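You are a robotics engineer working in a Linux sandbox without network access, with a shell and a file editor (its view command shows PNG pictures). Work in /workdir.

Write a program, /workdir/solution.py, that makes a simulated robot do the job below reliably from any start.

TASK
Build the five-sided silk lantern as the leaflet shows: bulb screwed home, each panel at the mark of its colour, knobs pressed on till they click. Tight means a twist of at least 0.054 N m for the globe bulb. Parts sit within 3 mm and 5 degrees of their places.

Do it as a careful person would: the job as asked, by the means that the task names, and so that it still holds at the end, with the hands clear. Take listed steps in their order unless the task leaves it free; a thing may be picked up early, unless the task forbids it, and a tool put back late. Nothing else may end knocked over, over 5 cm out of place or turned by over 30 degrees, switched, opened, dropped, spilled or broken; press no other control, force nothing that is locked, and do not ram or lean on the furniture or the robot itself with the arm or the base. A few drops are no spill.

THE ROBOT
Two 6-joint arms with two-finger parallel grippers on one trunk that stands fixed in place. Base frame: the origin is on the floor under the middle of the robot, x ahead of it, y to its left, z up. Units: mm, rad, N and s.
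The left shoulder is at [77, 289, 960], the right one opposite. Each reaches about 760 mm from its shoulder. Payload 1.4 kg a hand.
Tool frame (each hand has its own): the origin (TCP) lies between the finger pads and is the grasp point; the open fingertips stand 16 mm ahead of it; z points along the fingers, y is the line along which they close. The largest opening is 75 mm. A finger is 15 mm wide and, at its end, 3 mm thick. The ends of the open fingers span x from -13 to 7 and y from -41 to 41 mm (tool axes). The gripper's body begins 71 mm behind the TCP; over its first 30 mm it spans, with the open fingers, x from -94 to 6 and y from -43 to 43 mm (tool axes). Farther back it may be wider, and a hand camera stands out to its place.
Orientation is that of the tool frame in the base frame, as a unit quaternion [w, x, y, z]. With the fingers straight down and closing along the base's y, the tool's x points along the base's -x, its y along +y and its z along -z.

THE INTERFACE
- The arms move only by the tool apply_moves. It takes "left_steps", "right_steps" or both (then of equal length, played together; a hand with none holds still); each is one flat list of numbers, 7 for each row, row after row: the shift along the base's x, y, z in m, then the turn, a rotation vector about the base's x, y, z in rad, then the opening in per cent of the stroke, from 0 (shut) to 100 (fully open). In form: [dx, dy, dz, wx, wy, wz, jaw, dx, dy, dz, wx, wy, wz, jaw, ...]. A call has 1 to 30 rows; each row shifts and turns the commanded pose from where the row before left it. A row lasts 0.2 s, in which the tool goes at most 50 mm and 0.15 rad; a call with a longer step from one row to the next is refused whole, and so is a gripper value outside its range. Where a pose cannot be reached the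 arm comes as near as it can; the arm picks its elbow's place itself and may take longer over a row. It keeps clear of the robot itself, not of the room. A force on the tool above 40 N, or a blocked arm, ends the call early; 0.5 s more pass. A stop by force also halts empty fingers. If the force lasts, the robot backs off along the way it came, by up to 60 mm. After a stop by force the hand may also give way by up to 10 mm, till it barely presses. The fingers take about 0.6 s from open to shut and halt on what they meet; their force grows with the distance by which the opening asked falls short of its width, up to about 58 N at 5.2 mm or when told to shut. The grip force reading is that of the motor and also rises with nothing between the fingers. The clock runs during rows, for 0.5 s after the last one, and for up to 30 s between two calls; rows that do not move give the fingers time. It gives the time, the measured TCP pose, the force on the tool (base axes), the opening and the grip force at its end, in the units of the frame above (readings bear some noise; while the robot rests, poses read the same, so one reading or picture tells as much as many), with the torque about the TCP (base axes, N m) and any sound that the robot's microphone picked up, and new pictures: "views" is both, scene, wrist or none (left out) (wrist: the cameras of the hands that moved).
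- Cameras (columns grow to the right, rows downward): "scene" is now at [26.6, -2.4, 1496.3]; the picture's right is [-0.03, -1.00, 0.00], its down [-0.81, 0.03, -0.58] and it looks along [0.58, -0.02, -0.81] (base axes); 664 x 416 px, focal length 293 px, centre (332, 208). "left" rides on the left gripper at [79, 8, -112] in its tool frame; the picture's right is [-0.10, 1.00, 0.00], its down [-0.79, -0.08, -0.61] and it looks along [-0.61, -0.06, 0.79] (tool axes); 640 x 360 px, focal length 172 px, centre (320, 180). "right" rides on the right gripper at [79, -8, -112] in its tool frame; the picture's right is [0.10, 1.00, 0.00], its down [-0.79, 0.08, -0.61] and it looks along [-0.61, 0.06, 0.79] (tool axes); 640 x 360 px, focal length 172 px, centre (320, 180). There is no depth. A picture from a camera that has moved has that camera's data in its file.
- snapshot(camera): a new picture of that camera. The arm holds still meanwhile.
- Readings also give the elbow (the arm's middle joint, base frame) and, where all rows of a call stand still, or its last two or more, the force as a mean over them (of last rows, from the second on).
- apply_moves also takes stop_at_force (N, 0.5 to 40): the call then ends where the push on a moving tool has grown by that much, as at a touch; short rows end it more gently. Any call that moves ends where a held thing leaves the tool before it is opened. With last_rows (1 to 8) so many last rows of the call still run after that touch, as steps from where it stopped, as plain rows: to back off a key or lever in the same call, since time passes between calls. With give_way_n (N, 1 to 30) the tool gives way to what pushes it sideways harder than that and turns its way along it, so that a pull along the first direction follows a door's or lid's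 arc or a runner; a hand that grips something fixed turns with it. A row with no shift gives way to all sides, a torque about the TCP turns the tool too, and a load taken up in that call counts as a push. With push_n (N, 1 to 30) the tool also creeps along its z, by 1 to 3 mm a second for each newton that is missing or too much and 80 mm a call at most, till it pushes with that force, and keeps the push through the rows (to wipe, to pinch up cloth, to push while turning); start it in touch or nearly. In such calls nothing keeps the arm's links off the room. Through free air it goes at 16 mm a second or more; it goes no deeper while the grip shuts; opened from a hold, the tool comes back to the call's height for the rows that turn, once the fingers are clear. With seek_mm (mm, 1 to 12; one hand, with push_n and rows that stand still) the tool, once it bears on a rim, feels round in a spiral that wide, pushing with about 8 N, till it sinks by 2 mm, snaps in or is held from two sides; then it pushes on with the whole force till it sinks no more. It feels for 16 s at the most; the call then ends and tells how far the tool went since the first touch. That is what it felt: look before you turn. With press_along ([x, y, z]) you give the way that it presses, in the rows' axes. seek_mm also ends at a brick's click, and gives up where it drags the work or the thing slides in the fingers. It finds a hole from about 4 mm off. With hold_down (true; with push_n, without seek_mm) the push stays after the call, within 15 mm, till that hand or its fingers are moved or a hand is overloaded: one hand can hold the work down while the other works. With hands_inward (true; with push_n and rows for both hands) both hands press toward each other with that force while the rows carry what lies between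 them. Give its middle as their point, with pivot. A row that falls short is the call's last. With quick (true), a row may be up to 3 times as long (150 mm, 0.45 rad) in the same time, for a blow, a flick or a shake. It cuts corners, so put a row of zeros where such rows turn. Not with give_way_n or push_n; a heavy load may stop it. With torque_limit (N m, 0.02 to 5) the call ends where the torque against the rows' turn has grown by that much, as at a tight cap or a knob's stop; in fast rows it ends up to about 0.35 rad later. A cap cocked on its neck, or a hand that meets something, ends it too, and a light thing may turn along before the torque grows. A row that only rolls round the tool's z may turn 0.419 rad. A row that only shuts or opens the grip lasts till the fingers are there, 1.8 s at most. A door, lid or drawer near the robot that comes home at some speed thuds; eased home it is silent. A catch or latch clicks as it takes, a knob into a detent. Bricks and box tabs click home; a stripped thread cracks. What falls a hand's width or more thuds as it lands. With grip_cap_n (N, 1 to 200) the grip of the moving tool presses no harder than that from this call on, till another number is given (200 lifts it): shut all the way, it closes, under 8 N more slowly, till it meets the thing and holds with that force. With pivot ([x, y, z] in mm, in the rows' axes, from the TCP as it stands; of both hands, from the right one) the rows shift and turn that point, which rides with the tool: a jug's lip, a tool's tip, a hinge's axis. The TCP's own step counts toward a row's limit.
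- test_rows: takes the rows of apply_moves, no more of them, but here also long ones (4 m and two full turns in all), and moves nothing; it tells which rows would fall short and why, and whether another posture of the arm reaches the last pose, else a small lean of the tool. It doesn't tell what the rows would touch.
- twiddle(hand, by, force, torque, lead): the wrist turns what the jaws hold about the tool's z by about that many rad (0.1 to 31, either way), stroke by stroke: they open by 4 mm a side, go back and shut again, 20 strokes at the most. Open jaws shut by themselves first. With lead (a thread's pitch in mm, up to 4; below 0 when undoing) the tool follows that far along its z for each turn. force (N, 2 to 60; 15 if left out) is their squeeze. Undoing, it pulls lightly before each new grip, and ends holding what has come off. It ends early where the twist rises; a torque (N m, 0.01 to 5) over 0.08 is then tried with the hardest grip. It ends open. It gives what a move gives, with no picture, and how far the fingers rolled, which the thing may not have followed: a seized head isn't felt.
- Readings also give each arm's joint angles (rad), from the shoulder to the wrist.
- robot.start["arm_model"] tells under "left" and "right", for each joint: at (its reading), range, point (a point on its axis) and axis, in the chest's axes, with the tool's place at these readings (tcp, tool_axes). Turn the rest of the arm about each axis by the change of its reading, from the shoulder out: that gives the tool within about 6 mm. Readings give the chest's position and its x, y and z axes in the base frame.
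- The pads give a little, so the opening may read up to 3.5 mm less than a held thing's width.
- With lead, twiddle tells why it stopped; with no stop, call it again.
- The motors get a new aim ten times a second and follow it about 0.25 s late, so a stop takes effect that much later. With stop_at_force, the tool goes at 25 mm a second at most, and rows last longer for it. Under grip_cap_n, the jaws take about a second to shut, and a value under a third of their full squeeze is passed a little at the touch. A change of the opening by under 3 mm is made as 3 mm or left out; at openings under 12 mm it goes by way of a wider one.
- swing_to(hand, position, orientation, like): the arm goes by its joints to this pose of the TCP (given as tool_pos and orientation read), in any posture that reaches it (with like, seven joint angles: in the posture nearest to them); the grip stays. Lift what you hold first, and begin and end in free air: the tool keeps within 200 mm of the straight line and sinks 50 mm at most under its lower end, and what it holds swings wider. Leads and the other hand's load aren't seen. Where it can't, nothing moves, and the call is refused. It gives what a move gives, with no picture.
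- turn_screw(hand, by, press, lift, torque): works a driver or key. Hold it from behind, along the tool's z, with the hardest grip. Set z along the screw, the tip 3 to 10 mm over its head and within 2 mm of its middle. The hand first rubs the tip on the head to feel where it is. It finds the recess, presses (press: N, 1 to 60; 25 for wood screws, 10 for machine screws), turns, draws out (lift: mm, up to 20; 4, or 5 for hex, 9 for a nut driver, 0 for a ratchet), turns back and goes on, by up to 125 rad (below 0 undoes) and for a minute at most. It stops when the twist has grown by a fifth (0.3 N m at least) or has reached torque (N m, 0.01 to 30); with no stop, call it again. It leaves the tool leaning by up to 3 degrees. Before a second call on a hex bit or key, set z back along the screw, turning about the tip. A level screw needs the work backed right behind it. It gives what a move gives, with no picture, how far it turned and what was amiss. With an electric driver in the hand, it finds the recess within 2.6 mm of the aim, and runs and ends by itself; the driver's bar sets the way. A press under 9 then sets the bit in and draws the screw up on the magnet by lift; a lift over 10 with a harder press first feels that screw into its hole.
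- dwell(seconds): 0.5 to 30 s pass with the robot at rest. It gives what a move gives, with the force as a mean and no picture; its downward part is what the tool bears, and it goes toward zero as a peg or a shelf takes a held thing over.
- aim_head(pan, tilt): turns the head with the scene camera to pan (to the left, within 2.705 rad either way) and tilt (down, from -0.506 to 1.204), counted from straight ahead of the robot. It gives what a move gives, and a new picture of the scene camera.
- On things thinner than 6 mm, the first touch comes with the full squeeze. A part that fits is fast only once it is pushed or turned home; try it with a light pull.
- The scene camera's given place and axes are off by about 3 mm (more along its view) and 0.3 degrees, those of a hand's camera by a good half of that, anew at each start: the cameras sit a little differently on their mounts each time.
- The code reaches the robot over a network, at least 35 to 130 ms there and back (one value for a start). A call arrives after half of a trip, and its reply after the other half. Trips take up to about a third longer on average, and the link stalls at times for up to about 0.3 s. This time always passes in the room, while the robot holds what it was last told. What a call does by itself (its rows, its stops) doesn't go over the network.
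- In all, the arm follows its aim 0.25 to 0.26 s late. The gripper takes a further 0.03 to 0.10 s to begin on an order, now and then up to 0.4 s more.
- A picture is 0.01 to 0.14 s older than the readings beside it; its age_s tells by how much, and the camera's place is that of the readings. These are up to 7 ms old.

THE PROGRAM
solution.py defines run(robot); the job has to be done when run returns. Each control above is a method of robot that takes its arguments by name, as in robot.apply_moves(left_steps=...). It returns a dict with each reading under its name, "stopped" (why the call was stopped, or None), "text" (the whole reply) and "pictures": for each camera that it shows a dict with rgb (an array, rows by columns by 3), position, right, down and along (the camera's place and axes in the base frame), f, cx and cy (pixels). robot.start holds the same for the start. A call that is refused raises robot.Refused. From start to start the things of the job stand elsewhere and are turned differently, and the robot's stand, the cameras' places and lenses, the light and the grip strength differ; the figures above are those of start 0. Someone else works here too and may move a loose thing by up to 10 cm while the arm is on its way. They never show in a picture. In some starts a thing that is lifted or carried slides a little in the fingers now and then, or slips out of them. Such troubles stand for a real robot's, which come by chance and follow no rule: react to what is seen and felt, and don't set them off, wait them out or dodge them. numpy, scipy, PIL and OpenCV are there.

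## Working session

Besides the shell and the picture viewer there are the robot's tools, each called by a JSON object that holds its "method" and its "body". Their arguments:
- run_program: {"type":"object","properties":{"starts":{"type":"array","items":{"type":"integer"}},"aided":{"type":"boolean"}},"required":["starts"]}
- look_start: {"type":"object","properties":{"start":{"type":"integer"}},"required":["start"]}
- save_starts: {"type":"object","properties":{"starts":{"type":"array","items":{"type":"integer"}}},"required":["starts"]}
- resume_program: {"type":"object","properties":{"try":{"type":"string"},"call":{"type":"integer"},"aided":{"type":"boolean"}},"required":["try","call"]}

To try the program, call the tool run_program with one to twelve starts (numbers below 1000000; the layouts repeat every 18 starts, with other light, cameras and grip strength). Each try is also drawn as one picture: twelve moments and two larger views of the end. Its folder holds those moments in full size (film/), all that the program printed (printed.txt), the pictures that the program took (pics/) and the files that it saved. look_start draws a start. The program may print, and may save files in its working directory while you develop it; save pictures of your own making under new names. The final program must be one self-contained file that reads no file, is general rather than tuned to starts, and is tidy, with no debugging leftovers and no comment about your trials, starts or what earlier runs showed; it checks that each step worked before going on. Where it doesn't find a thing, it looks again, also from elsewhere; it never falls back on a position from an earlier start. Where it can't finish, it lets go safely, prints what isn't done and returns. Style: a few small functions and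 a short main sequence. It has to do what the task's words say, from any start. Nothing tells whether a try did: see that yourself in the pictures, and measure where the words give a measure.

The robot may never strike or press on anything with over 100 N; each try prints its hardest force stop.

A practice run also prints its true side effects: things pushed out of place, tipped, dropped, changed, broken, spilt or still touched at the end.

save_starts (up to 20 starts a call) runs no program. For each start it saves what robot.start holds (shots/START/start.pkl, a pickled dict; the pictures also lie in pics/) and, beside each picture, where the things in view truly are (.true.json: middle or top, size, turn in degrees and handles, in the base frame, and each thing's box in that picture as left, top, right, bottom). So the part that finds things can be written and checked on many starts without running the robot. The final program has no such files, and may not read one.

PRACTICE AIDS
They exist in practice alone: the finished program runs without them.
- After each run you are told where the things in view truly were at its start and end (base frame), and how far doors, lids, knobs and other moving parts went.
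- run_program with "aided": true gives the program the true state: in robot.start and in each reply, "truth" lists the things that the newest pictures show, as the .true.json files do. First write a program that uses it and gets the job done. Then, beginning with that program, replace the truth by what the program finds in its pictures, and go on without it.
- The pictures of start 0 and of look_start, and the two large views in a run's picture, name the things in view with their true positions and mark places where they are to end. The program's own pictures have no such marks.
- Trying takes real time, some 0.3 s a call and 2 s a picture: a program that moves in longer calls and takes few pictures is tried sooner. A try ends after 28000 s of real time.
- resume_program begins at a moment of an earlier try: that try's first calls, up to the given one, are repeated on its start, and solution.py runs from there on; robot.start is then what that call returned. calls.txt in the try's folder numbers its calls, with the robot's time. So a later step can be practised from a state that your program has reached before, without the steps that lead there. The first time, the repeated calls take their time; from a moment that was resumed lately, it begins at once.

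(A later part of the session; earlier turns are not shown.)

```bash
cd /workdir; cat src/p5_room.py src/p6_survey.py
```

```text
# ---------------------------------------------------------------- the room, and ways through it

# Balls that cover an arm: the link that carries each, its centre there and its radius.
ARM_BALLS = np.array([[2, 120, 0, 60, 40], [2, 185, 0, 60, 40], [3, 0, 0, 0, 42], [4, 48, 0, 0, 38], [4, -20, 0, 0, 34],
                      [6, -44, 0, -135, 38], [6, 35, 0, -122, 26], [6, 84, 0, -120, 28],
                      *[[6, x, y, -92, 24] for x in (-74, -44, -14) for y in (-28, 28)]])
# Sections of a finger: height in the tool frame, thickness, and where its back edge is.
FINGER = ((14.5, 3, -6), (8, 4.5, -9), (0, 6, -14), (-10, 8.5, -21), (-20, 12, -32), (-32, 17, -45), (-48, 23, -62))
FINGERTIP = np.array([[-7.0, 0, 16], [6, 0, 16]])
# The robot keeps these wider balls off its trunk.
GUARD_BALLS = np.array([[3, 0, 0, 0, 50], [4, -15, 0, 0, 34], [6, 83, 0, -118, 30],
                        *[[6, x, sign * y, z, r] for sign in (-1, 1)
                          for x, y, z, r in ((-11, 39, -49, 34), (-70, 31, -65, 42), (0, 22, 14, 18))]])
TRUNK = Shape().body(box_corners((-300, 160), (-430, 430), (600, 860)))
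for y in (-300, 300):
    TRUNK.body(np.r_[polygon(12, 58, 800), polygon(12, 58, 1015)] + [60, y, 0])


# How far a thing may be from where it is thought to be: mm and degrees, along and about its own level axes.
FIRM, LOOSE, SEATED = (0.7, 0.7, 0.05, 0.02, 0.02, 0.4), (4, 4, 0.1, 0.05, 0.05, 2), (0.7, 0.7, 1.0, 1.2, 1.2, 0.5)
DRAGGED, ANY_SLIP = (4, 4, 2, 2.5, 2.5, 12), (5, 0.4, 5, 0.2, 4, 0.3)


class Thing:
    """Something in the room. It may stand on another thing; a part also has a kind, and is seated once built in."""

    def __init__(self, name, shape, pose, play=LOOSE, kind=None, on=None):
        self.name, self.shape, self.pose, self.play, self.kind, self.on = name, shape, pose, play, kind, on
        self.racked, self.seated, self.blanks = on is not None, False, []
        self.unfound = self.origin = self.whereabouts

    @property
    def whereabouts(self):
        return self.pose, self.play, self.on

    @whereabouts.setter
    def whereabouts(self, values):
        self.pose, self.play, self.on = values

    @property
    def root(self):
        return self.on.root if self.on else self

    def doubt(self, play=None):
        return spread(play or self.play, upright(self.pose[:3, 3], heading(self.pose[:3, 1]) - math.pi / 2))


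def arm_balls(opening, load=()):
    """Balls that cover an arm with its fingers, and the points of a load in the tool frame."""
    fingers = [[6, x, sign * (opening + thick) / 2, z, thick / 2]
               for z, thick, back in FINGER for x in np.linspace(back, 6 - thick / 2, 3) for sign in (-1, 1)]
    return np.array([*ARM_BALLS, *fingers, *[[6, *point, 2] for point in load]])


def carried(arm, postures, balls, offsets):
    """Centres and radii of an arm's balls in these postures."""
    frames = np.stack(links(arm.side, postures + offsets[:6]), -3)[..., balls[:, 0].astype(int), :3, :]
    return np.einsum("...ij,...j", frames, np.c_[balls[:, 1:4], np.ones(len(balls))]) + offsets[6:], balls[:, 4]


def bulk(arm):
    """The room that an arm takes up, and needs for going down."""
    centres, radii = carried(arm, arm.q, arm_balls(arm.opening), arm.offsets)
    points = np.vstack([centres + (radii[:, None] + 10) * way for way in (*np.eye(3), *-np.eye(3))])
    return Thing("arm", Shape().body(np.r_[points, points - 140 * UP]), np.eye(4))


class Room:
    """The two arms, of which one works while the other is parked or looks on, the loose things and the furniture."""

    def __init__(self, robot):
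        self.robot, self.things, self.furniture = robot, [], []
        self.left, self.right = self.arms = Arm(robot, "left"), Arm(robot, "right")
        self.left.other, self.right.other = self.right, self.left
        self.parked, self.watched, self.doubt = set(), None, np.zeros((24, 24))
        self.whim, self.random = 0.0, np.random.default_rng(0)

    def add(self, *details, **more):
        self.things.append(Thing(*details, **more))
        return self.things[-1]

    def family(self, thing):
        return [thing] + [rider for other in self.things if other.on is thing for rider in self.family(other)]

    def whole(self, thing, members=None):
        return Group(*[(member.shape, inv(thing.pose) @ member.pose) for member in members or self.family(thing)])

    def move(self, thing, pose):
        change = pose @ inv(thing.pose)
        for member in self.family(thing):
            member.pose = change @ member.pose

    def solids(self, *but):
        """What may block a camera's view: the things and the hands."""
        hands = [gripper_shape(arm.opening + 1).solids(arm.pose, 1.0) for arm in self.arms]
        return sum([thing.shape.solids(thing.pose, 0.7) for thing in self.things if thing not in but] + hands, [])

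    def see(self, arm, thing, play=None):
        """Find a thing near its place in the hand's picture; a Kalman filter shares the surprise between it and the arms."""
        if play or thing is not self.watched:
            self.watched, self.doubt = thing, block_diag(self.doubt[:18, :18], thing.doubt(play))
        self.doubt += block_diag(np.diag(np.r_[self.left.drift, self.right.drift]), 0.04 * thing.doubt())
        self.left.drift[:] = self.right.drift[:] = 0
        shows = np.hstack([-each.sway(thing.pose[:3, 3]) * (each is arm) for each in self.arms] + [np.eye(6)])
        firm = [member for member in self.family(thing) if member is thing or member.play[3] < 2.5]
        total, before = shows @ self.doubt @ shows.T, arm.pose
        fit = locate(arm.look(), self.solids(*firm), self.whole(thing, firm), thing.pose, total)
        if fit.good:
            gain = self.doubt @ shows.T @ np.linalg.inv(total)
            for each, change in zip(self.arms, np.split(gain[:18] @ twist_to(thing.pose, fit.pose), 2)):
                each.correct(change)
            self.doubt -= gain @ (total - fit.covariance) @ gain.T
            self.move(thing, arm.pose @ inv(before) @ fit.pose)
        return fit.good

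    def see_held(self, arm, looker, slip):
        """Follow the held part's pose in the fingers; a jump is believed only where it suits the picture much better."""
        part = arm.held
        task, doubt = (looker.look(), self.solids(part), part.shape, part.pose), spread(slip, arm.pose, part.pose)
        fit = max(Fit(*task, doubt / 12, reaches=(2.5, 2, 1.5)), locate(*task, doubt, tries=3),
                  key=lambda fit: fit.share - 0.04 * min(np.linalg.norm(twist_to(fit.pose, part.pose)), 3))
        if fit.share > 0.35:
            part.pose, arm.hold = fit.pose, inv(arm.pose) @ fit.pose
            arm.hold_doubt = np.linalg.inv(fit.information + np.linalg.inv(spread(ANY_SLIP, arm.pose, part.pose)))
        return fit.share > 0.35

    def clearance(self, arm, postures, opening, load=(), but=(), also=()):
        """For each posture, the gap between the arm and all else; the fingertips may come down to the table."""
        centres, radii = carried(arm, postures, arm_balls(opening, load), arm.offsets)
        gaps = centres[..., 2] - TABLE + np.where(radii < 4, 12, 0)
        for thing in (*self.things, *self.furniture, *also):
            if thing not in but and thing is not arm.held:
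                gaps = np.minimum(gaps, thing.shape.distance(thing.pose, centres))
        guards, widths = carried(arm, postures, GUARD_BALLS, np.zeros(9))
        return np.minimum((gaps - radii).min(-1), (TRUNK.distance(np.eye(4), guards) - widths).min(-1))

    def cost(self, arm, tools, opening, care=4.0, **obstacles):
        """How awkward tool poses are: leaning, near a joint's limit or near things; infinite where impossible.

        A little whim after a setback keeps the next try from being just the same."""
        postures = arm.posture(tools)
        cost = 1 + tools[..., 2, 2] + (0.06 / np.maximum(leeway(postures) - 0.05, 1e-6)) ** 2
        fair = cost < 6
        if fair.any():
            cost[fair] += (care / np.maximum(self.clearance(arm, postures[fair], opening, **obstacles), 1e-6)) ** 2
        return np.where(cost < 12, cost + self.whim * self.random.random(cost.shape), np.inf)

    def route(self, arm, goal, margin):
        """Postures that lead to the goal posture past everything, from a roadmap that is checked as needed."""
        load = place(arm.hold, arm.held.shape.filling()) if arm.held else ()
        opening = max(arm.opening, 0 if arm.held else arm.jaw)
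        also, ends = [bulk(other) for other in self.arms if other is not arm and other.name not in self.parked], np.array([arm.q, goal])
        at_ends = self.clearance(arm, ends, opening, load, also=also) - 1.5

        def free(postures):
            allowed = (at_ends + 2.5 * margin * np.abs(postures[:, None] - ends).max(-1)).min(1)
            return self.clearance(arm, postures, opening, load, also=also) > np.minimum(allowed, margin)

        random, nodes, blocked = self.random, ends, set()
        for scatter in (0.0, 0.12, 0.25, 0.4, 0.6):
            fresh = ends[0] + random.uniform(-0.1, 1.1, (150, 1)) * (goal - ends[0]) + random.normal(0, scatter, (150, 6))
            fresh = fresh[leeway(fresh) > 0.05][:150 * (scatter > 0)]
            nodes = np.r_[nodes, fresh[free(fresh)]] if len(fresh) else nodes
            lengths = np.linalg.norm((nodes[:, None] - nodes) * [1, 1, 1, 0.5, 0.5, 0.25], axis=2) + 0.15
            for _ in range(80):
                for a, b in blocked:
                    lengths[a, b] = lengths[b, a] = np.inf
                before, path = dijkstra(lengths, indices=1, return_predecessors=True)[1], [0]
                while path[-1] != 1 and before[path[-1]] >= 0:
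                    path.append(before[path[-1]])
                if path[-1] != 1:
                    break
                bad = [(a, b) for a, b in zip(path, path[1:])
                       if not free(np.linspace(nodes[a], nodes[b], int(lengths[a, b] / 0.025))).all()]
                if not bad:
                    return nodes[path[1:]]
                blocked.update(bad)
        return None

    def go(self, arm, pose, jaw=None):
        """Take the tool to a pose in free air, with the other arm out of the way."""
        self.park(arm.other)
        self.travel(arm, pose, jaw)

    def park(self, arm):
        if arm.name not in self.parked:
            self.travel(arm, hand_pose((225, 470 * arm.side, 990), 0))
            self.parked.add(arm.name)

    def travel(self, arm, pose, jaw=None):
        arm.jaw, arm.way_out, goal = arm.jaw if jaw is None else jaw, None, arm.posture(pose)
        arm.anchor()
        for margin in (16.0, 8.0) if leeway(goal) > 0 else ():
            path = self.route(arm, goal, margin)
            if path is not None:
                self.parked.discard(arm.name)
                return arm.follow([q for q in path for _ in range(2)][:-1])
        raise Setback("no way for the %s arm" % arm.name)


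# ---------------------------------------------------------------- finding the parts

AWAY = upright((5000, 0, TABLE))
CLEAR = {"base": 0.25, "ring": 0.35, "panel rack": 0.05, "post rack": 0.12, "bulb": 0.25, "holder": 0.12, "knob": 0.5}


def stock(room):
    """Enter all the things of the job, as yet far away."""
    room.base = room.add("base", BASE, AWAY, FIRM, BASES)
    room.ring = room.add("ring", RING, AWAY, kind=RINGS)
    rack = room.add("panel rack", PANEL_RACK, AWAY)
    room.panels = [room.add("panel", PANELS["silk"], AWAY @ slot, (0.5, 1, 0.3, 3, 0.2, 1), SILKS, rack) for slot in PANEL_SLOTS]
    rack = room.add("post rack", POST_RACK, AWAY)
    room.posts = [room.add("post", POST, AWAY @ bore, (1, 1, 0.3, 2, 2, 1), POSTS, rack) for bore in POST_BORES]
    room.bulb = room.add("bulb", BULB, AWAY @ LYING_BULB, (5, 5, 0.2, 0.1, 0.5, 8), BULBS)
    room.holder = room.add("holder", HOLDER, AWAY)
    room.knobs = [room.add("knob", KNOB, AWAY, kind=KNOBS) for _ in range(5)]


def missing(room):
    return [thing for thing in room.things if thing.on is None and thing.pose[0, 3] > 2000]


def head_picture(room, pan=0.0, tilt=1.0):
    for arm in room.arms:
        room.park(arm)
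    return Picture(room.robot.aim_head(pan=pan, tilt=tilt)["pictures"]["scene"])


def best_fit(picture, shape, poses, others=()):
    """The best pose near any of these, and how clearly the shape shows there."""
    found = []
    for pose in poses:
        fit = locate(picture, others, shape, pose, spread((5, 5, 0.1, 0.05, 0.05, 4)), 0.7, 2)
        outline = shape.outline(fit.pose, picture.eye, others)
        found.append((fit.pose, fit.share * scores(picture, outline, fit.pose[:3, 3], np.zeros((1, 6)), (1.5, 2.5))[0]))
    return max(found, key=lambda pair: pair[1])


def find_table(room, picture):
    """Find the leaflet, and from it the table's corner and the furniture."""
    cells = [upright((x, y, TABLE), rad(yaw)) for x in range(350, 900, 100) for y in range(50, 750, 100)
             for yaw in range(-18, 19, 6)]
    leaflet, _ = best_fit(picture, LEAFLET, scan(picture, LEAFLET, cells, 10)[:4])
    room.table = locate(picture, TRUNK.solids(np.eye(4), 5), TABLE_TOP, leaflet @ shift(-342, 25), spread((12, 15, 0.1, 0.05, 0.05, 2))).pose
    room.furniture += [Thing("leaflet", LEAFLET_STAND, leaflet), Thing("furniture", furniture_shape(), room.table)]


def table_gaps(room, points, but=()):
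    """How far points on the table are from its edges and from other things."""
    x, y, _ = np.moveaxis(place(inv(room.table), points), -1, 0)
    gaps = [thing.shape.distance(thing.pose, points + 8 * UP) for thing in room.things + room.furniture if thing not in but]
    return np.min([*gaps, x + 22, 18 - y], 0)


def spot(room, thing, picture):
    """Search the free part of the work place for a thing, but for places where a hand has looked in vain."""
    def allowed(cell, shifts):
        points = place(cell, np.mean(thing.shape.corners, 0)) * [1, 1, 0] + TABLE * UP + shifts
        fresh = [np.linalg.norm(points - blank, axis=1) > 15 for blank in thing.blanks]
        return np.all([table_gaps(room, points, room.family(thing)) > 12, *fresh], 0)

    rest = shift(*-thing.pose[:2, 3]) @ thing.pose
    yaws = range(0, 360, 12) if rest[2, 2] < 0.9 else [0] if thing.shape in (KNOB, HOLDER) else range(-35, 36, 7)
    shape, others = room.whole(thing), room.solids(*room.family(thing))
    cells = [upright(place(room.table, (x, y, -TABLE)), rad(yaw)) @ rest
             for x in range(30, 400, 100) for y in range(-30, -1000, -100) for yaw in yaws]
    step = 4 if np.ptp(thing.shape.corners) < 100 else 8
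    pose, clarity = best_fit(picture, shape, scan(picture, shape, cells, step, others, allowed)[:5], others)
    if clarity > CLEAR[thing.name] and not near(pose, thing.pose, 10, 4):
        room.move(thing, pose)
    return clarity > CLEAR[thing.name]


def colour_votes(picture, patches):
    """How much each patch of points looks like each of the five colours."""
    pixels = picture.pixels(np.array(patches))
    return np.array([picture.likeness(LAYER[colour], pixels).mean(1) for colour in COLOURS]).T


def matched(votes):
    return [COLOURS[k] for k in linear_sum_assignment(np.sqrt(votes), maximize=True)[1]]


def survey(room):
    """Find the furniture and the loose things; the base and the racks have to be known before the hands go near."""
    picture = head_picture(room)
    if not room.things:
        find_table(room, picture)
        stock(room)
    for thing in missing(room):
        if not spot(room, thing, picture) and thing.name in ("base", "panel rack", "post rack"):
            search(room, thing)
```

```bash
cd /workdir; cat src/p7_plan.py src/p8_skills.py
```

```text
# ---------------------------------------------------------------- choosing an arm and a grasp

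STAND_OFF, HOVER, DETOUR = 55.0, 28.0, 2.5
Move = namedtuple("Move", "cost arm grasp start end")


def holding_costs(room, arm, part, poses, grasps, lift):
    """How awkward it is to take or leave a part, for each of its poses and each grasp."""
    kind, tools = part.kind, poses[:, None] @ grasps
    costs = np.zeros(tools.shape[:2])
    yielding = [panel for panel in room.panels if kind is SILKS and not panel.seated]
    for poses, opening, most in ((raised(tools, lift), kind.width, np.inf), (tools, kind.opening, np.inf),
                                 (tools, kind.width, np.inf), (tools @ shift(z=-STAND_OFF), kind.opening, np.inf),
                                 (raised(tools, lift + 20), kind.width, 3.0)):
        fair = np.isfinite(costs)
        costs[fair] += np.minimum(room.cost(arm, poses[fair], opening, but=[part, *yielding]), most) / 4
    return costs


def best_move(room, part, start, ends, entry=0.0):
    """The least awkward way to take a part from its pose to one of the ends in one grasp, or in the one it is held in."""
    moves, kind, holders = [], part.kind, [arm for arm in room.arms if arm.held is part]
    ends = (np.reshape(ends, (-1, 1, 4, 4)) @ kind.turns).reshape(-1, 4, 4)
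    for arm in holders or room.arms:
        grasps = inv(arm.hold)[None] if holders else kind.grasps
        picks = np.zeros((1, 1)) if holders else holding_costs(room, arm, part, start @ kind.turns, grasps, kind.lift)
        puts = holding_costs(room, arm, part, ends, grasps, entry + 8)
        costs = picks.min(0) + puts.min(0)
        k = costs.argmin()
        moves.append(Move(costs[k], arm, grasps[k], start @ kind.turns[picks[:, k].argmin()], ends[puts[:, k].argmin()]))
    return min(moves, key=lambda move: move.cost)


def stops(room, part):
    """Poses in which a part can be left to be taken anew: turned where it stands, or where both arms reach it."""
    if part.racked:
        return [part.pose @ turn(2, rad(angle)) for angle in (-90, -60, 60, 90) if part.kind is POSTS and part.on]
    points = box_corners(range(230, 520, 20), range(-160, 300, 20), [TABLE])
    points = points[table_gaps(room, points, [part]) > np.ptp(part.shape.corners) / 2 + 25]
    points = sorted(points, key=lambda point: np.linalg.norm(point - shoulder(-1)))[:6:3]
    rest = inv(shift(*AWAY[:2, 3])) @ part.unfound[0]
    middle = place(rest, np.mean(part.shape.corners, 0))
    return [upright((*point[:2], 0), rad(yaw)) @ shift(*-middle[:2]) @ rest
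            for point in points for yaw in range(0, 360, 60 if part.kind is BULBS else 360)]


def next_move(room, part, seats):
    """The move to a seat if one grasp will do, else the move to a stop on the way."""
    direct = best_move(room, part, part.pose, seats, part.kind.entry)
    ways = [(direct.cost, direct)]
    for stop in stops(room, part) if direct.cost > DETOUR + 1 else []:
        first = best_move(room, part, part.pose, stop)
        ways.append((DETOUR + first.cost + best_move(room, part, stop, seats, part.kind.entry).cost, first))
    cost, move = min(ways, key=lambda way: way[0])
    if cost == np.inf:
        raise Setback("no grasp takes the %s to its place" % part.name)
    return move, move is direct


def work_place(room):
    """Where the base can be slid to so that the right arm reaches all its sides and the left all its corners."""
    here = room.base.pose[:3, 3]
    points = np.r_[[here], box_corners(range(280, 560, 8), range(-220, 120, 8), [TABLE])]
    right, left = (np.linalg.norm(points[:, :2] - shoulder(side)[:2], axis=1) for side in (-1, 1))
    costs = np.maximum(right - 345, 0) + 0.7 * np.maximum(left - 510, 0) + 0.1 * np.linalg.norm(points - here, axis=1)
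    for point in points[costs.argsort()]:
        facing = heading(shoulder(-1) - point) - heading(room.base.pose[:3, 0])
        swing = min((wrapped(facing + rad(angle), FIFTH) for angle in (-27, 27)), key=abs)
        poses = [nudged(room.base.pose, share * np.r_[point - here, 0, 0, swing]) for share in (0.4, 0.7, 1.0)]
        rim = place(np.array(poses), np.vstack([np.linspace(*polygon(5, 106)[[k - 1, k]], 9) for k in range(5)]))
        if np.all(table_gaps(room, rim, [room.base]).min(1) > [4, 8, 12]):
            return poses[-1]
    return room.base.pose


# ---------------------------------------------------------------- handling the parts

PECKS, SPOTS = 10, box_corners(np.arange(-5, 5.1, 0.5), np.arange(-5, 5.1, 0.5), [0])


def sight(room, arm, thing, play=None):
    if not room.see(arm, thing, play):
        raise Setback("the %s is not where it was" % thing.name, thing)


def view(room, arm, point, distance, yaws=range(0, 360, 15)):
    """Take a hand to where its camera looks down on a point."""
    tools = hand_poses(point, yaws, range(0, 41, 10)) @ shift(z=-distance)
    room.go(arm, tools[room.cost(arm, tools, arm.opening, 20.0).argmin()])


def search(room, thing):
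    """Look for a thing with the head, and then with the hands from several places over the table."""
    if spot(room, thing, head_picture(room)):
        return
    for x, y in ((230, 180), (230, 0), (380, 250), (230, -180), (380, -100), (330, -380)):
        arm = room.left if y >= 0 else room.right
        with contextlib.suppress(Setback):
            view(room, arm, (x, y, TABLE), 170)
        if spot(room, thing, arm.look()):
            return
    thing.blanks.clear()
    raise Setback("the %s is nowhere to be seen" % thing.name)


def look_on(room, arm):
    """A hand sees a tall part only end on: bring the other one to where it sees the part's side, and what lies below."""
    other, frame = arm.other, upright(arm.held.pose[:3, 3], heading(arm.pose[:3, 1]) - math.pi / 2)
    angles, downs, distances = box_corners(np.radians([*range(-45, 46, 15), *range(135, 226, 15)]), (0.2, 0.6), (190, 240)).T
    eyes = place(frame, np.c_[np.sin(angles), np.cos(angles), downs] * (distances / np.hypot(1, downs))[:, None])
    tools = hand_poses((0, 0, 0), range(0, 360, 15), range(0, 51, 10))
    tools = np.array([shift(*eye) for eye in eyes])[:, None] @ tools @ shift(*-other.mount[:3, 3])
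    points = place(inv(tools), place(frame, box_corners((-45, 0, 45), [0], (-110, -40, 30, 110))))
    ahead = place(inv(other.mount), points)
    blocked = hidden(points.reshape(-1, 3), other.mount[:3, 3], gripper_shape(other.opening).solids(np.eye(4), 3))
    seen = np.all(np.abs(ahead[..., :2]) < ahead[..., 2:] * [1.6, 0.95], -1) & ~blocked.reshape(points.shape[:-1])
    costs = 8 * (1 - seen.mean(-1)) + (2 * np.sin(angles) ** 2 + distances / 100)[:, None]
    fair = seen.mean(-1) > 0.7
    costs = costs[fair] + room.cost(other, tools[fair], other.opening, 30.0, also=[bulk(arm)])
    for k in costs.argsort()[:min(3, np.isfinite(costs).sum())]:
        if room.route(other, other.posture(tools[fair][k]), 16.0) is not None:
            return room.travel(other, tools[fair][k])


def approach(room, arm, part, grasp, distance):
    if part.on:
        sight(room, arm, part.on)
    if part.kind is SILKS:
        room.see(arm, part)
    else:
        sight(room, arm, part)
    goal = part.pose @ grasp @ shift(z=-distance)
    arm.glide(goal, 12 if distance else 6)
    arm.settle(goal, 1.5 if distance else 1.0)


def feel_table(arm):
    """Touch the table with the fingertips, which tells the hand's height better than the sight of a small thing."""
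    for _ in range(3):
        before = arm.pose[2, 3]
        arm.dip(7)
        if arm.pose[2, 3] > before - 5:
            arm.correct(np.eye(9)[8] * (TABLE - place(arm.pose, FINGERTIP)[:, 2].min()))
            return arm.dip(-5)


def close_in(room, arm, part, grasp):
    """Bring the open hand to a grasp, given in the part's frame, looking at the part on the way."""
    room.go(arm, part.pose @ grasp @ shift(z=-STAND_OFF), part.kind.opening)
    arm.way_out = arm.pose
    approach(room, arm, part, grasp, 38.0)
    approach(room, arm, part, grasp, 0.0)
    if part.kind is KNOBS and not part.on:
        feel_table(arm)
        approach(room, arm, part, grasp, 0.0)


def take(room, part, move):
    arm, kind = move.arm, part.kind
    part.pose = move.start
    close_in(room, arm, part, move.grasp)
    error = twist_to(np.eye(4), inv(part.pose @ move.grasp) @ arm.pose)
    arm.grip(0, grip_cap_n=kind.squeeze)
    part.origin, arm.clicked = part.whereabouts, False
    arm.held, arm.hold = part, inv(move.grasp @ nudged(np.eye(4), error * [1, 0, 1, 0, 1, 0]))
    if not arm.grips:
        arm.held = None
        raise Setback("the fingers missed the %s" % part.name)
    arm.way_out = raised(arm.pose, kind.entry + 8 if part.play is SEATED else kind.lift)


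def let_go(arm, kind):
    arm.held, arm.way_out = None, arm.pose @ shift(z=-STAND_OFF)
    arm.grip(kind.opening)
    arm.withdraw()


def check_hold(room, arm):
    """See how the part sits in the fingers; a panel shows too little of itself for that."""
    kind = arm.held.kind
    if not arm.grips:
        raise Setback("the %s has slipped out" % arm.held.name)
    if kind is not SILKS and not room.see_held(arm, arm, kind.slip):
        room.see_held(arm, arm, 2.5 * np.array(kind.slip))
    if not near(arm.hold, arm.planned_hold, np.inf, 8):
        raise Setback("the %s has turned in the fingers" % arm.held.name)


def take_aim(room, arm, host):
    """See afresh where the host is and how the part sits in the fingers, with the other hand's camera too if it looks on."""
    arm.hold_doubt = spread(ANY_SLIP, arm.pose, arm.held.pose)
    if host:
        sight(room, arm, host)
    if arm.other.name not in room.parked and room.see(arm.other, host):
        room.see_held(arm, arm.other, np.maximum(ANY_SLIP, arm.held.kind.slip))
    check_hold(room, arm)


def height(arm, seat):
    return arm.held.pose[2, 3] - seat[2, 3]


def feel_tip(arm, seat):
    """The held part's tip rests on its seat's rim: correct the part's pose in the way that the picture left open."""
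    part = arm.held.pose
    rates = np.r_[UP, np.cross(part[:3, 2] * arm.held.kind.tip, UP)]
    leaning = arm.hold_doubt @ rates
    gap = np.clip(arm.held.kind.entry - height(arm, seat), -3, 3)
    arm.held.pose = nudged(part, 0.8 * gap * leaning / (rates @ leaning))
    arm.hold = inv(arm.pose) @ arm.held.pose


def peck(arm, seat, belief):
    """Set the held part's tip down where its way in most likely is; if it doesn't go in there, that grows less likely."""
    kind, spot = arm.held.kind, SPOTS[belief.argmax()]
    arm.settle(seat @ shift(*spot + kind.entry * UP) @ inv(arm.hold), 0.6, place(arm.hold, kind.tip * UP), 7, True)
    arm.dip(height(arm, seat) - kind.entry + 2)
    arm.dip(6)
    if height(arm, seat) < kind.entry - 4.5:
        return True
    feel_tip(arm, seat)
    trail = np.linspace(spot, place(inv(seat) @ arm.held.pose, kind.tip * UP), 8)
    belief *= 1 - 0.85 * np.exp(-((SPOTS - trail[:, None])[..., :2] ** 2).sum(2).min(0) / 1.5)
    arm.dip(height(arm, seat) - kind.entry - 3)
    return False


def sink(arm, seat):
    """Lower the held part all the way into its seat, stirring where it catches."""
    catches = 0
    while catches < 3:
        before = height(arm, seat)
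        arm.glide(raised(seat, max(before - 30, -2)) @ inv(arm.hold), 6)
        if np.linalg.norm(twist_to(seat, arm.held.pose)[:2]) > 7:
            break
        if height(arm, seat) < 2 or before - 2 < height(arm, seat) < max(5, arm.held.kind.entry / 10):
            return True
        if height(arm, seat) > before - 2:
            arm.stir(raised(seat, before) @ inv(arm.hold), np.zeros(3), 3, rad(2), 4)
            catches += 1
    return arm.clicked


def enter(room, arm, host, at, hover):
    """Peck at the seat until the held part goes in; after every few pecks in vain, rise and take a better aim."""
    kind, across = arm.held.kind, (inv(host.pose @ at) @ arm.pose)[:3, 1]
    belief = np.exp(-((SPOTS ** 2).sum(1) + (SPOTS @ across) ** 2) / 7)
    for attempt in range(PECKS):
        arm.way_out = raised(host.pose @ at, kind.entry + 6) @ inv(arm.hold)
        arm.glide(arm.way_out, 6)
        blocked = arm.force[2] > 3.0
        if not blocked:
            take_aim(room, arm, host)
            if peck(arm, host.pose @ at, belief):
                arm.held.origin = host.pose @ at, SEATED, host
                if sink(arm, host.pose @ at):
                    return
        if blocked or attempt % 3 == 1:
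            arm.withdraw()
            arm.glide(hover(), 8)
            if arm.other.name in room.parked:
                look_on(room, arm)
                belief = belief ** 0.3
            take_aim(room, arm, host)
            arm.settle(hover(), 1.5)
    raise Setback("the %s does not go in" % arm.held.name)


def put(room, arm, host, at, entry):
    """Carry the held part to a pose in the host's frame, or in the room's if there is no host, and set it in."""
    def tool(up, aside=0.0):
        return raised((host.pose if host else np.eye(4)) @ at, entry + up) @ shift(y=aside) @ inv(arm.hold)

    arm.withdraw()
    arm.held.on = None
    check_hold(room, arm)
    hovers = [(HOVER, 0), *itertools.product((HOVER, 19, 10), (-22, 22))]
    best = np.argmin(room.cost(arm, np.array([tool(*hover) for hover in hovers]), arm.opening) + [0, 1, 1, 2, 2, 3, 3])
    room.go(arm, tool(*hovers[best]))
    if host and arm.held.kind is BULBS:
        look_on(room, arm)
    take_aim(room, arm, host)
    arm.settle(tool(*hovers[best]), 1.5)
    if host:
        enter(room, arm, host, at, lambda: tool(*hovers[best]))
    else:
        sink(arm, at)


def swivel(arm, end):
    """Turn the held part where it stands."""
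    arm.glide(raised(end, 1.5) @ inv(arm.hold), 20)
    arm.settle(raised(end, 1.5) @ inv(arm.hold), 1.0)


def bring(room, part, host, seats):
    """Take a part to the handiest of these seats on the host, leaving it on the way if need be; the hand keeps hold of it."""
    if part.root in missing(room):
        search(room, part.root)
    for _ in range(3):
        move, direct = next_move(room, part, host.pose @ seats)
        arm, at = move.arm, inv(host.pose) @ move.end
        arm.planned_hold = inv(move.grasp)
        if not arm.held:
            take(room, part, move)
        if direct:
            put(room, arm, host, at, part.kind.entry)
            return arm, at
        if part.racked:
            swivel(arm, move.end)
        else:
            put(room, arm, None, move.end, 0.0)
            part.play = part.unfound[1]
        let_go(arm, part.kind)
    raise Setback("the %s cannot be taken to its place" % part.name)


def nestle(arm):
    arm.bear(3.0)
    arm.bear(0.0)


def press(arm):
    """Press the held knob down harder and harder until it clicks."""
    for push in range(8, 27, 3):
        if not arm.clicked:
            arm.bear(push)
    arm.bear(0.0)
    if not arm.clicked:
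        raise Setback("the knob does not click")


def build_in(room, part, host, seats, finish=nestle):
    """Set a part into one of the seats, let go of it, and see that it stays there."""
    arm, at = bring(room, part, host, np.array(seats))
    finish(arm)
    let_go(arm, part.kind)
    part.whereabouts = host.pose @ at, SEATED, host
    if not arm.clicked:
        sight(room, arm, room.base)
        seen = room.see(arm, part) or part.kind is SILKS
        if not (seen and near(host.pose @ at, part.pose, 3, 5)):
            raise Setback("the %s is not home" % part.name)
    part.pose, part.seated = host.pose @ at, True
```

```bash
cd /workdir; cat src/p9_job.py; cat dev/x0.py dev/e20.py dev/mk.sh; cat dev/dry.py; cat dev/st.py
```

```text
# ---------------------------------------------------------------- the steps of the leaflet

def get_bearings(room):
    """Let each hand look at the base, which shows how far off its readings are, and read the colours of the marks."""
    votes, patch = 0, box_corners(range(-12, 13, 4), (-14, -12, -10), [0])
    for arm in room.arms:
        view(room, arm, place(room.base.pose, DECK * UP), 130)
        arm.calibrate()
        sight(room, arm, room.base)
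        votes += colour_votes(arm.look(), [place(room.base.pose @ side(k), patch) for k in range(5)])
    room.marks = matched(votes)


def slide_base(room):
    """Slide the base by its socket to where both arms can work on it; the hand has to lead it, as it lags behind."""
    base = room.base
    goal = lead = work_place(room)

    def placed():
        return np.abs(twist_to(base.pose, goal) / [9, 9, 99, 1, 1, rad(5)]).max() < 1

    if placed():
        return
    _, arm, grasp, _, _ = best_move(room, base, base.pose, goal)
    close_in(room, arm, base, grasp)
    arm.grip(0, grip_cap_n=BASES.squeeze)
    for _ in range(5):
        hold, arm.way_out = inv(arm.pose) @ base.pose, lead @ grasp @ shift(z=-STAND_OFF)
        arm.glide(lead @ grasp, 8, push=-5.0)
        base.pose = set_down(arm.pose @ hold)
        room.see(arm, base, DRAGGED)
        if placed():
            break
        lead = nudged(lead, twist_to(base.pose, goal).clip(*np.outer((-1, 1), [8, 8, 0, 0, 0, 0.3])))
    arm.bear(0.0)
    let_go(arm, BASES)
    sight(room, arm, base, DRAGGED)
    base.pose = set_down(base.pose)
    sight(room, arm, base, LOOSE)


def set_bulb(room):
    build_in(room, room.bulb, room.base, [shift(z=BULB_CAUGHT)])


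def screw_bulb(room):
    """Turn the bulb stroke by stroke, with a grip so light that it slips before the thread could strip."""
    bulb, arm = room.bulb, room.right
    middle = heading(bulb.pose[:3, 3] - shoulder(arm.side))

    def tool(angle):
        return hand_pose(place(room.base.pose, (BULB_CAUGHT - 2 + GLOBE_HEIGHT) * UP), middle + rad(angle))

    room.go(arm, raised(tool(0), STAND_OFF), BULBS.opening)
    sight(room, arm, room.base)
    arm.way_out = arm.pose
    arm.glide(tool(0), 8)
    for stroke in range(8):
        arm.follow([arm.posture(tool(angle)) for angle in range(-80 * (stroke > 0), 81, 16)])
        arm.settle(tool(80), 1.0)
        arm.grip(0, grip_cap_n=8 if stroke < 6 else 12)
        twists = []
        for angle in range(80, -80, -16):
            arm.follow([arm.posture(tool(angle - part)) for part in (5, 11, 16)], rest=2)
            twists.append(arm.twist)
            if len(twists) > 1 and min(twists[-2:]) > 0.09:
                let_go(arm, BULBS)
                bulb.pose = room.base.pose @ shift(z=BULB_HOME)
                return sight(room, arm, bulb)
        arm.grip(BULBS.opening)
    raise Setback("the bulb does not get tight")


def vacant(room, host, seats):
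    taken = [thing.pose[:3, 3] for thing in room.things if thing.seated]
    return [at for at in seats if np.linalg.norm(taken - (host.pose @ at)[:3, 3], axis=1).min() > 6]


def set_post(room):
    """Set the next post of the rack into the farthest empty hole."""
    holes = vacant(room, room.base, [corner(k) for k in range(5)])
    farthest = max(holes, key=lambda at: np.linalg.norm((room.base.pose @ at)[:3, 3] - shoulder(-1)))
    build_in(room, next(post for post in room.posts if not post.seated), room.base, [farthest])


def read_colours(room):
    rack, arm = room.panels[0].on, room.right
    yaw = round(math.degrees(heading(rack.pose[:3, 0])))
    view(room, arm, place(rack.pose, (0, 0, 110)), 70, yaw + np.array([-50, -40, -30, 30, 40, 50]))
    sight(room, arm, rack)
    for panel in room.panels:
        room.see(arm, panel)
    patch = box_corners(range(-32, 33, 4), [0], (100, 104, 108))
    votes = colour_votes(arm.look(), [place(panel.pose, patch) for panel in room.panels])
    for panel, colour in zip(room.panels, matched(votes)):
        panel.name, panel.shape = colour + " panel", PANELS[colour]


def set_panel(room):
    panel = next(panel for panel in room.panels if not panel.seated)
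    build_in(room, panel, room.base, [side(room.marks.index(panel.name.split()[0]))])


def set_ring(room):
    build_in(room, room.ring, room.base, [shift(z=DECK + POST_HEIGHT)])


def set_knob(room):
    """Press the knob that has most room round it on the pin that suits it best."""
    def space(knob):
        return (knob in [arm.held for arm in room.arms], knob not in missing(room),
                table_gaps(room, knob.pose[None, :3, 3], [knob])[0])

    loose = [knob for knob in room.knobs if not knob.seated]
    if loose:
        pins = vacant(room, room.ring, [shift(*point) for point in polygon(5, HOLE_RADIUS, RING_HEIGHT)])
        build_in(room, max(loose, key=space), room.ring, pins, press)


# ---------------------------------------------------------------- setbacks, and the main sequence

def back_off(room):
    """Take the hands out of what they were at. What has slipped out has most likely fallen back; what has clicked stays."""
    for arm in room.arms:
        arm.anchor()
        part = arm.held
        if part and (arm.clicked or not arm.grips):
            part.whereabouts, part.seated = part.origin, arm.clicked
            let_go(arm, part.kind)
        elif arm.way_out is not None:
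            arm.grip(arm.jaw if part else max(arm.jaw, arm.opening + 12))
            arm.withdraw()


def find_again(room, thing):
    """A part that was not at its place may lie anywhere on the table; else what it stands on may have been moved."""
    if thing.kind and not (thing.racked or thing.seated or thing is room.base):
        thing.blanks += [thing.pose[:3, 3]] * (thing.kind is KNOBS)
        thing.whereabouts = thing.unfound
    before = room.base.pose
    spot(room, thing.root, head_picture(room))
    if room.base.pose is not before:
        arm = room.left if room.right.held else room.right
        view(room, arm, place(room.base.pose, 100 * UP), 150)
        sight(room, arm, room.base, LOOSE)


def persist(room, step):
    """Do a step; after a setback, back off, find anew what was astray and try again."""
    astray = None
    for attempt in range(TRIES):
        room.whim = 0.2 * attempt
        try:
            if attempt:
                back_off(room)
            if astray:
                find_again(room, astray)
            return step(room)
        except Setback as setback:
            if attempt == TRIES - 1:
                raise
            print("Trying again, as", setback)
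            astray = setback.astray


def stand_down(room):
    """Set down what the hands still hold, and take them clear."""
    back_off(room)
    for arm in room.arms:
        if arm.held:
            part, arm.planned_hold = arm.held, arm.hold
            put(room, arm, None, part.origin[0], part.kind.lift)
            let_go(arm, part.kind)
        room.park(arm)


TRIES = 7
STEPS = [survey, get_bearings, slide_base, set_bulb, screw_bulb, *[set_post] * 5, read_colours, *[set_panel] * 5,
         set_ring, *[set_knob] * 5, stand_down]


def run(robot):
    room = Room(robot)
    for done, step in enumerate(STEPS):
        try:
            persist(room, step)
        except Setback as setback:
            print("Giving up, as %s. Not done:" % setback, ", ".join(step.__name__ for step in STEPS[done:-1]))
            with contextlib.suppress(Setback):
                persist(room, stand_down)
            return
    print("The lantern is built.")
# ---- experiment helpers
import sys,pickle,io,base64,zlib,time,traceback
np.set_printoptions(precision=1,suppress=True,linewidth=200)
LOG=[]; CUR={}
DEG=np.array([1,1,1,57.3,57.3,57.3])
def fmt(v): return '['+' '.join('%.1f'%x for x in v)+']'
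TXT=[]
def say(*a,loud=False):
    TXT.append(' '.join(map(str,(CUR['robot'].n,*a))))
    if loud: print(TXT[-1][:200] if 'Traceback' not in TXT[-1] else TXT[-1])
class Rec:
    """robot wrapper that logs"""
    def __init__(s,robot): s._r=robot; s.start=robot.start; s.Refused=robot.Refused; s.n=0; s.truth=robot.start.get('truth'); LOG.append(dict(robot.start,call='start',n=0)); CUR['robot']=s
    def __getattr__(s,k):
        f=getattr(s._r,k)
        def g(**kw):
            r=f(**kw); s.n+=1
            if r.get('truth'): s.truth=r['truth']
            e=dict(r,call=k,n=s.n,kw={a:b for a,b in kw.items() if 'steps' not in a})
            e['pictures']={c:dict(p,rgb=cv2.imencode('.png',np.asarray(p['rgb'],np.uint8))[1]) for c,p in r['pictures'].items()}
            LOG.append(e)
            extra=[l for l in r['text'].split('\n') if l and not l.startswith(('time','left_','right_','chest','head','left joints','right joints','stops so far'))]
            if r.get('stopped') or (extra and k not in('snapshot','aim_head')): say('  [%s]'%k,r.get('stopped') or '',*extra,loud=True)
            return r
        return g
def things(T,name): return [t for t in T or [] if name in t['name']]
def truth_base(t): return upright(t['centre'],rad(t['yaw']+90))@shift(-10.13,0,-30)
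def save(): pickle.dump(LOG,open('log.pkl','wb')); open('say.txt','w').write('\n'.join(TXT)+'\n')
def guard(f):
    def run(robot):
        try: f(Rec(robot))
        except Setback as e: say('SETBACK',e,[f.name for f in traceback.extract_tb(e.__traceback__) if f.name not in('g','run')],loud=True)
        except Exception: say(traceback.format_exc()[-1000:],loud=True)
        finally: save()
    return run
_locate=locate; _fi=Fit.__init__
def _fi2(s,*a,**k): _fi(s,*a,**k); CUR.setdefault('fits',[]).append(s); del CUR['fits'][:-8]
Fit.__init__=_fi2
def locate(pic,oth,shape,expected,cov,*a,**k):
    f=_locate(pic,oth,shape,expected,cov,*a,**k); CUR['fit']=(f,[(pic,oth)],shape,expected); CUR['cov']=cov; return f
_pi=Picture.__init__
def _pi2(s,data):
    _pi(s,data); s.entry=next((r for r in reversed(LOG) if r['pictures']),None)
Picture.__init__=_pi2
def _logfit(tag,own=None):
    f,views,shape,E=CUR['fit']; names={id(v):k for k,v in _named().items()}
    for pic,oth in views:
        e=pic.entry
        e.setdefault('fits',[]).append((tag,pic.pixels(shape.outline(f.pose,pic.eye,oth)[0]),pic.pixels(shape.outline(E,pic.eye,oth)[0]))); e['cam']=pic.pose.copy()
        e.setdefault('refit',[]).append(dict(tag=tag,members=[(names.get(id(m)),at) for m,at in getattr(shape,'members',[(shape,np.eye(4))])],E=E,cov=CUR['cov'],others=[o.astype(np.float32) for o in oth],cam=pic.pose.copy(),pose=f.pose,share=f.share,count=f.count,mates=[p.entry['n'] for p,_ in views]))
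    d=twist_to(E,f.pose) if own is None else twist_to(inv(own)@E,inv(own)@f.pose)
    say('   ',tag,'%d/%.2f'%(f.count,f.share),fmt(d*DEG),'' if f.good else 'BAD')
_see,_held=Room.see,Room.see_held
def see(s,arm,thing,*a,**k):
    r=_see(s,arm,thing,*a,**k); _logfit(arm.name[0]+' see '+thing.name); return r
def see_held(s,arm,looker,*a,**k):
    CUR['fits']=[]; r=_held(s,arm,looker,*a,**k)
    if r: CUR['fit']=(min(CUR['fits'],key=lambda f:np.abs(f.pose-arm.pose@arm.hold).sum()),*CUR['fit'][1:])
    _logfit(looker.name[0]+' held '+arm.held.name,arm.pose); return r
Room.see,Room.see_held=see,see_held
def wrap(name,before=None,after=None,owner=None):
    f=getattr(owner,name) if owner else globals()[name]
    def g(*a,**k):
        if before: before(*a,**k)
        r=f(*a,**k)
        if after: after(r,*a,**k)
        return r
    setattr(owner,name,g) if owner else globals().__setitem__(name,g)
lean=lambda P: round(math.degrees(math.acos(np.clip(-P[2,2],-1,1))))
wrap('take',lambda room,part,m: say('TAKE',part.name,m.arm.name,'cost %.1f'%m.cost,'lean',lean(m.start@m.grasp),lean(m.end@m.grasp),fmt(m.start[:3,3])),lambda r,room,part,m: say('  gripped',m.arm.opening,fmt(twist_to(inv(m.grasp),m.arm.hold)*DEG),'F',fmt(m.arm.force)))
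def relp(arm,seat,tag):
    t=twist_to(np.eye(4),inv(seat)@arm.pose@arm.hold)*DEG; say('  ',tag,fmt(t),'F',fmt(seat[:3,:3].T@arm.force),'o',arm.opening); return t[2]
wrap('enter',lambda room,arm,host,at,*a: CUR.__setitem__('seat',lambda: host.pose@at))
def _rel(tag): return lambda r,arm,*a,**k: relp(arm,CUR['seat'](),tag) if arm.held and CUR.get('seat') is not None else None
wrap('glide',None,_rel('glide'),Arm); wrap('stir',None,_rel('STIR'),Arm); wrap('bear',None,_rel('bear'),Arm); wrap('dip',None,_rel('dip'),Arm); wrap('settle',None,_rel('settle'),Arm)
wrap('let_go',lambda *a,**k: CUR.__setitem__('seat',None))
_follow=Arm.follow
def follow(s,postures,push=0.0,**k):
    q0,a0=s.q,s.aim
    try: _follow(s,postures,push,**k)
    finally: LOG[-1]['follow']=dict(arm=s.name,q0=q0,aim0=a0,goal=np.array(postures),aim=s.aim,q=s.q,push=push,force=s.force,held=s.held and s.held.name)
Arm.follow=follow
def _named():
    out={k:v for k,v in globals().items() if isinstance(v,(Shape,Kind))}
    for k,v in list(globals().items()):
        if isinstance(v,dict) and k.isupper() and k!='CUR': out.update({(k,c):s for c,s in v.items() if isinstance(s,Shape)})
    return out
def checkpoint(room,tag):
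    names={id(v):k for k,v in _named().items()}; names[id(room.robot)]='robot'
    if LOG[-1]['call']=='snapshot': room.left.read(room.robot.dwell(seconds=0.5))
    class P(pickle.Pickler):
        def persistent_id(s,o):
            if isinstance(o,type) and o.__name__ in globals() and globals()[o.__name__] is o and o.__module__==Room.__module__: return ('class',o.__name__)
            if isinstance(o,dict) and 'pictures' in o: return 'reply'
            if isinstance(o,Picture): return 'none'
            return names.get(id(o))
    buf=io.BytesIO(); P(buf).dump(room); LOG[-1].setdefault('ck',{})[tag]=(room.robot.n,base64.b85encode(zlib.compress(buf.getvalue()))); say('CHECKPOINT',tag)
def restore(robot):
    named=_named(); named.update(robot=robot,reply=robot.start,none=None)
    class U(pickle.Unpickler):
        def persistent_load(s,k): return globals()[k[1]] if k[0]=='class' else named[k]
    robot.n=STATE[0]; LOG[0]['n']=robot.n
    return U(io.BytesIO(zlib.decompress(base64.b85decode(STATE[1])))).load()
def report(room,key):
    T=room.robot.truth; b=things(T,'base')
    if not b: return
    B=truth_base(b[0])
    say('   truth',*['%s %s y%d t%s;'%(t['name'].split()[0 if 'panel' in t['name'] else -1],fmt(place(inv(B),np.array(t['centre']))),wrapped(t['yaw']-b[0]['yaw']-90,360),t.get('tilt')) for t in things(T,key) if np.linalg.norm(np.array(t['centre'][:2])-B[:2,3])<110])

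_print=print
def print(*a):
    e=sys.exc_info()[1]
    if a[0]=='Trying again, as': say('SETBACK',e,[f.name for f in traceback.extract_tb(e.__traceback__) if f.name not in('g','run','persist')])
    if a[0].startswith('Giving up'): say('SETBACK FINAL',e,[f.name for f in traceback.extract_tb(e.__traceback__) if f.name not in('g','run','persist')])
    _print(*[str(x)[:150] if a[0]=='Trying again, as' else x for x in a])
_travel=Room.travel
def travel(s,arm,pose,jaw=None):
    try: _travel(s,arm,pose,jaw)
    except Setback as e:
        if 'no way' in str(e): g=arm.posture(pose); say('NOWAY',fmt(arm.q*57.3),fmt(g*57.3),'leeway %.2f'%leeway(g),fmt(s.clearance(arm,np.array([arm.q,g]),arm.opening,place(arm.hold,arm.held.shape.filling()) if arm.held else ())))
        raise
Room.travel=travel
wrap('look_on',None,lambda r,room,arm: say('  witness at',fmt(place(inv(arm.held.pose)@arm.other.pose,arm.other.mount[:3,3])),'lean',lean(arm.other.pose)))
wrap('calibrate',None,lambda r,arm: say('  calibrate',arm.name,CUR['fit'][0].count,'%.2f'%CUR['fit'][0].share,fmt(twist_to(np.eye(4),inv(arm.pose)@CUR['fit'][0].pose)*DEG)),Arm)
wrap('feel_table',lambda arm: CUR.__setitem__('z',arm.offsets[8]),lambda r,arm: say('  table felt dz %.1f'%(arm.offsets[8]-CUR['z']),'F',fmt(arm.force)))
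wrap('spot',None,lambda r,room,thing,pic: say('  spot',thing.name,r,fmt(thing.pose[:3,3]),'%.2f'%CUR['clar']))
wrap('best_fit',None,lambda r,*a: CUR.__setitem__('clar',r[1]))
def _after(r,room,f):
    if f.__name__.startswith(('set','screw','slide')): report(room,f.__name__.split('_')[1])
    checkpoint(room,'s%d'%CUR.setdefault('k',0)); CUR['k']+=1
    if f in (get_bearings,read_colours): say(room.marks,[p.name for p in room.panels])
    if f is stand_down: say('ALL DONE' if all(k.seated for k in room.knobs) else 'STOOD DOWN')
wrap('persist',None,_after)
run=guard(run)
#!/bin/bash
# mk.sh eN [run tag]
cd /workdir; cat src/p*.py dev/x0.py dev/$1.py > solution.py
if [ -n "$2" ]; then python - "$2" "$3" >> solution.py <<'PY'
import sys,pickle,glob
n,_,st=sys.argv[1].partition(':')
for r in pickle.load(open(glob.glob(f'/workdir/runs/{int(n):03d}_start{st or "*"}/log.pkl')[0],'rb')):
    if sys.argv[2] in r.get('ck',{}): s=r['ck'][sys.argv[2]]
print('STATE=',repr(s)); print('resume at call',s[0],file=sys.stderr)
PY
fi
python -c "import ast;ast.parse(open('solution.py').read())"
# dry.py S..: whole job on an ideal kinematic robot, vision stubbed; checks logic and planning
from a33 import *
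import util,traceback
class Dry:
    Refused=KeyError
    def __init__(s,room,start):
        s.room,s.start,s.n,s.turns=room,start,0,0; s.q={}; s.cmd={}; s.op={'left':75.,'right':75.}; s.worst=(99,'')
        for a in room.arms: s.q[a.name]=a.q.copy(); s.cmd[a.name]=forward(a.side,a.q)
    def reply(s,**more):
        s.n+=1; r=dict(stopped=None,text='',heard='snap' if any(a.held and a.held.name=='knob' and a.push>5 for a in s.room.arms) else None,pictures=s.start['pictures'])
        for a in s.room.arms:
            q=s.q[a.name]; r.update({a.name+'_joint angles':np.insert(q,2,0),a.name+'_tool_pos':forward(a.side,q)[:3,3],a.name+'_opening':s.op[a.name],a.name+'_wrist_force':[0,0,0],a.name+'_wrist_torque':[0,0,.2*(s.turns>4)]})
        return r
    def apply_moves(s,**k):
        for a in s.room.arms:
            for row in np.reshape(k.get(a.name+'_steps',[]),(-1,7)):
                s.cmd[a.name]=nudged(s.cmd[a.name],row[:6]*[1e3,1e3,1e3,1,1,1]); aim=inverse(a.side,s.cmd[a.name])
                s.q[a.name]=np.clip(s.q[a.name],aim-.8*SLACK[1],aim-.8*SLACK[0]); s.op[a.name]=row[6]*.75
                if row[6]==0:
                    t=min((t for t in s.room.things if t.kind),key=lambda t:t.shape.distance(t.pose,(a.pose@shift(z=8))[None,:3,3])[0]) if not a.held else a.held
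                    s.op[a.name]=t.kind.width
        if k.get('grip_cap_n')==8: s.turns+=1
        return s.reply()
    def swing_to(s,hand,like,**k):
        a=getattr(s.room,hand); s.q[hand]=np.delete(like,2); s.cmd[hand]=forward(a.side,s.q[hand]); return s.reply()
    def snapshot(s,**k): return s.reply()
    def aim_head(s,**k): return s.reply()
def desc(m):
    l=lambda P: '%d'%round(math.degrees(math.acos(np.clip(-(P@m.grasp)[2,2],-1,1))))
    return '%s%.1f(%s>%s)'%(m.arm.name[0],m.cost,l(m.start),l(m.end))
def held(s,arm,*a): arm.hold_doubt=np.eye(6); return True
util.feel_table=lambda a: None; Arm.calibrate=lambda s: None; Room.see=lambda *a,**k: True; Room.see_held=held
_take=util.take; OUT=[]
def take(room,part,m): OUT.append(part.name[:2]+':'+desc(m)); _take(room,part,m)
util.take=take
if __name__=='__main__':
  for s in map(int,sys.argv[1:]):
    t=time.time(); room=saved_room(s); marks=room.marks; names=[p.name.split()[0] for p in room.panels]; d=Dry(room,room.robot.start); room.robot=room.left.robot=room.right.robot=d; room.parked=set(); OUT.clear()
    for p in room.panels: p.play=(0.5,1,0.3,3,0.2,1)
    ans=[marks,names]; util.matched=lambda v: ans.pop(0)
    for f in STEPS[1:]:
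        try: f(room)
        except Setback as e: OUT.append('!!%s %s'%(e,[f.name for f in traceback.extract_tb(e.__traceback__)][1:])); break
    print(s,*OUT,'calls',d.n,'%ds'%(time.time()-t),flush=True)
import sys,glob,re
# st.py run: per-part summary
for d in sorted(glob.glob('/workdir/runs/%03d_start*'%int(sys.argv[1])),key=lambda d:int(d.split('start')[1])):
    out=[]; cur=None
    for l in open(d+'/say.txt'):
        w=l.split()
        if len(w)<2: continue
        if w[1]=='TAKE': cur=[(w[2][:2] if w[3]!='panel' else w[2][0].upper())+('L' if 'left' in w else ''),0,'']; out.append(cur)
        elif cur is None: continue
        elif w[1]=='dip' and prev=='settle': cur[1]+=1
        elif w[1]=='STIR': cur[2]+='s'
        elif w[1]=='witness': cur[2]+='w'
        elif w[1]=='SETBACK': cur[2]+='!(%s@%s)'%(l.split('SETBACK')[1].split('[')[0].strip()[:50],w[0])
        elif w[1] in('ALL',): cur[2]+=' DONE'
        prev=w[1]
    print(d.split('start')[1]+':',' '.join('%s%s%s'%(a,b or '',c) for a,b,c in out),'| calls',l.split()[0])
```

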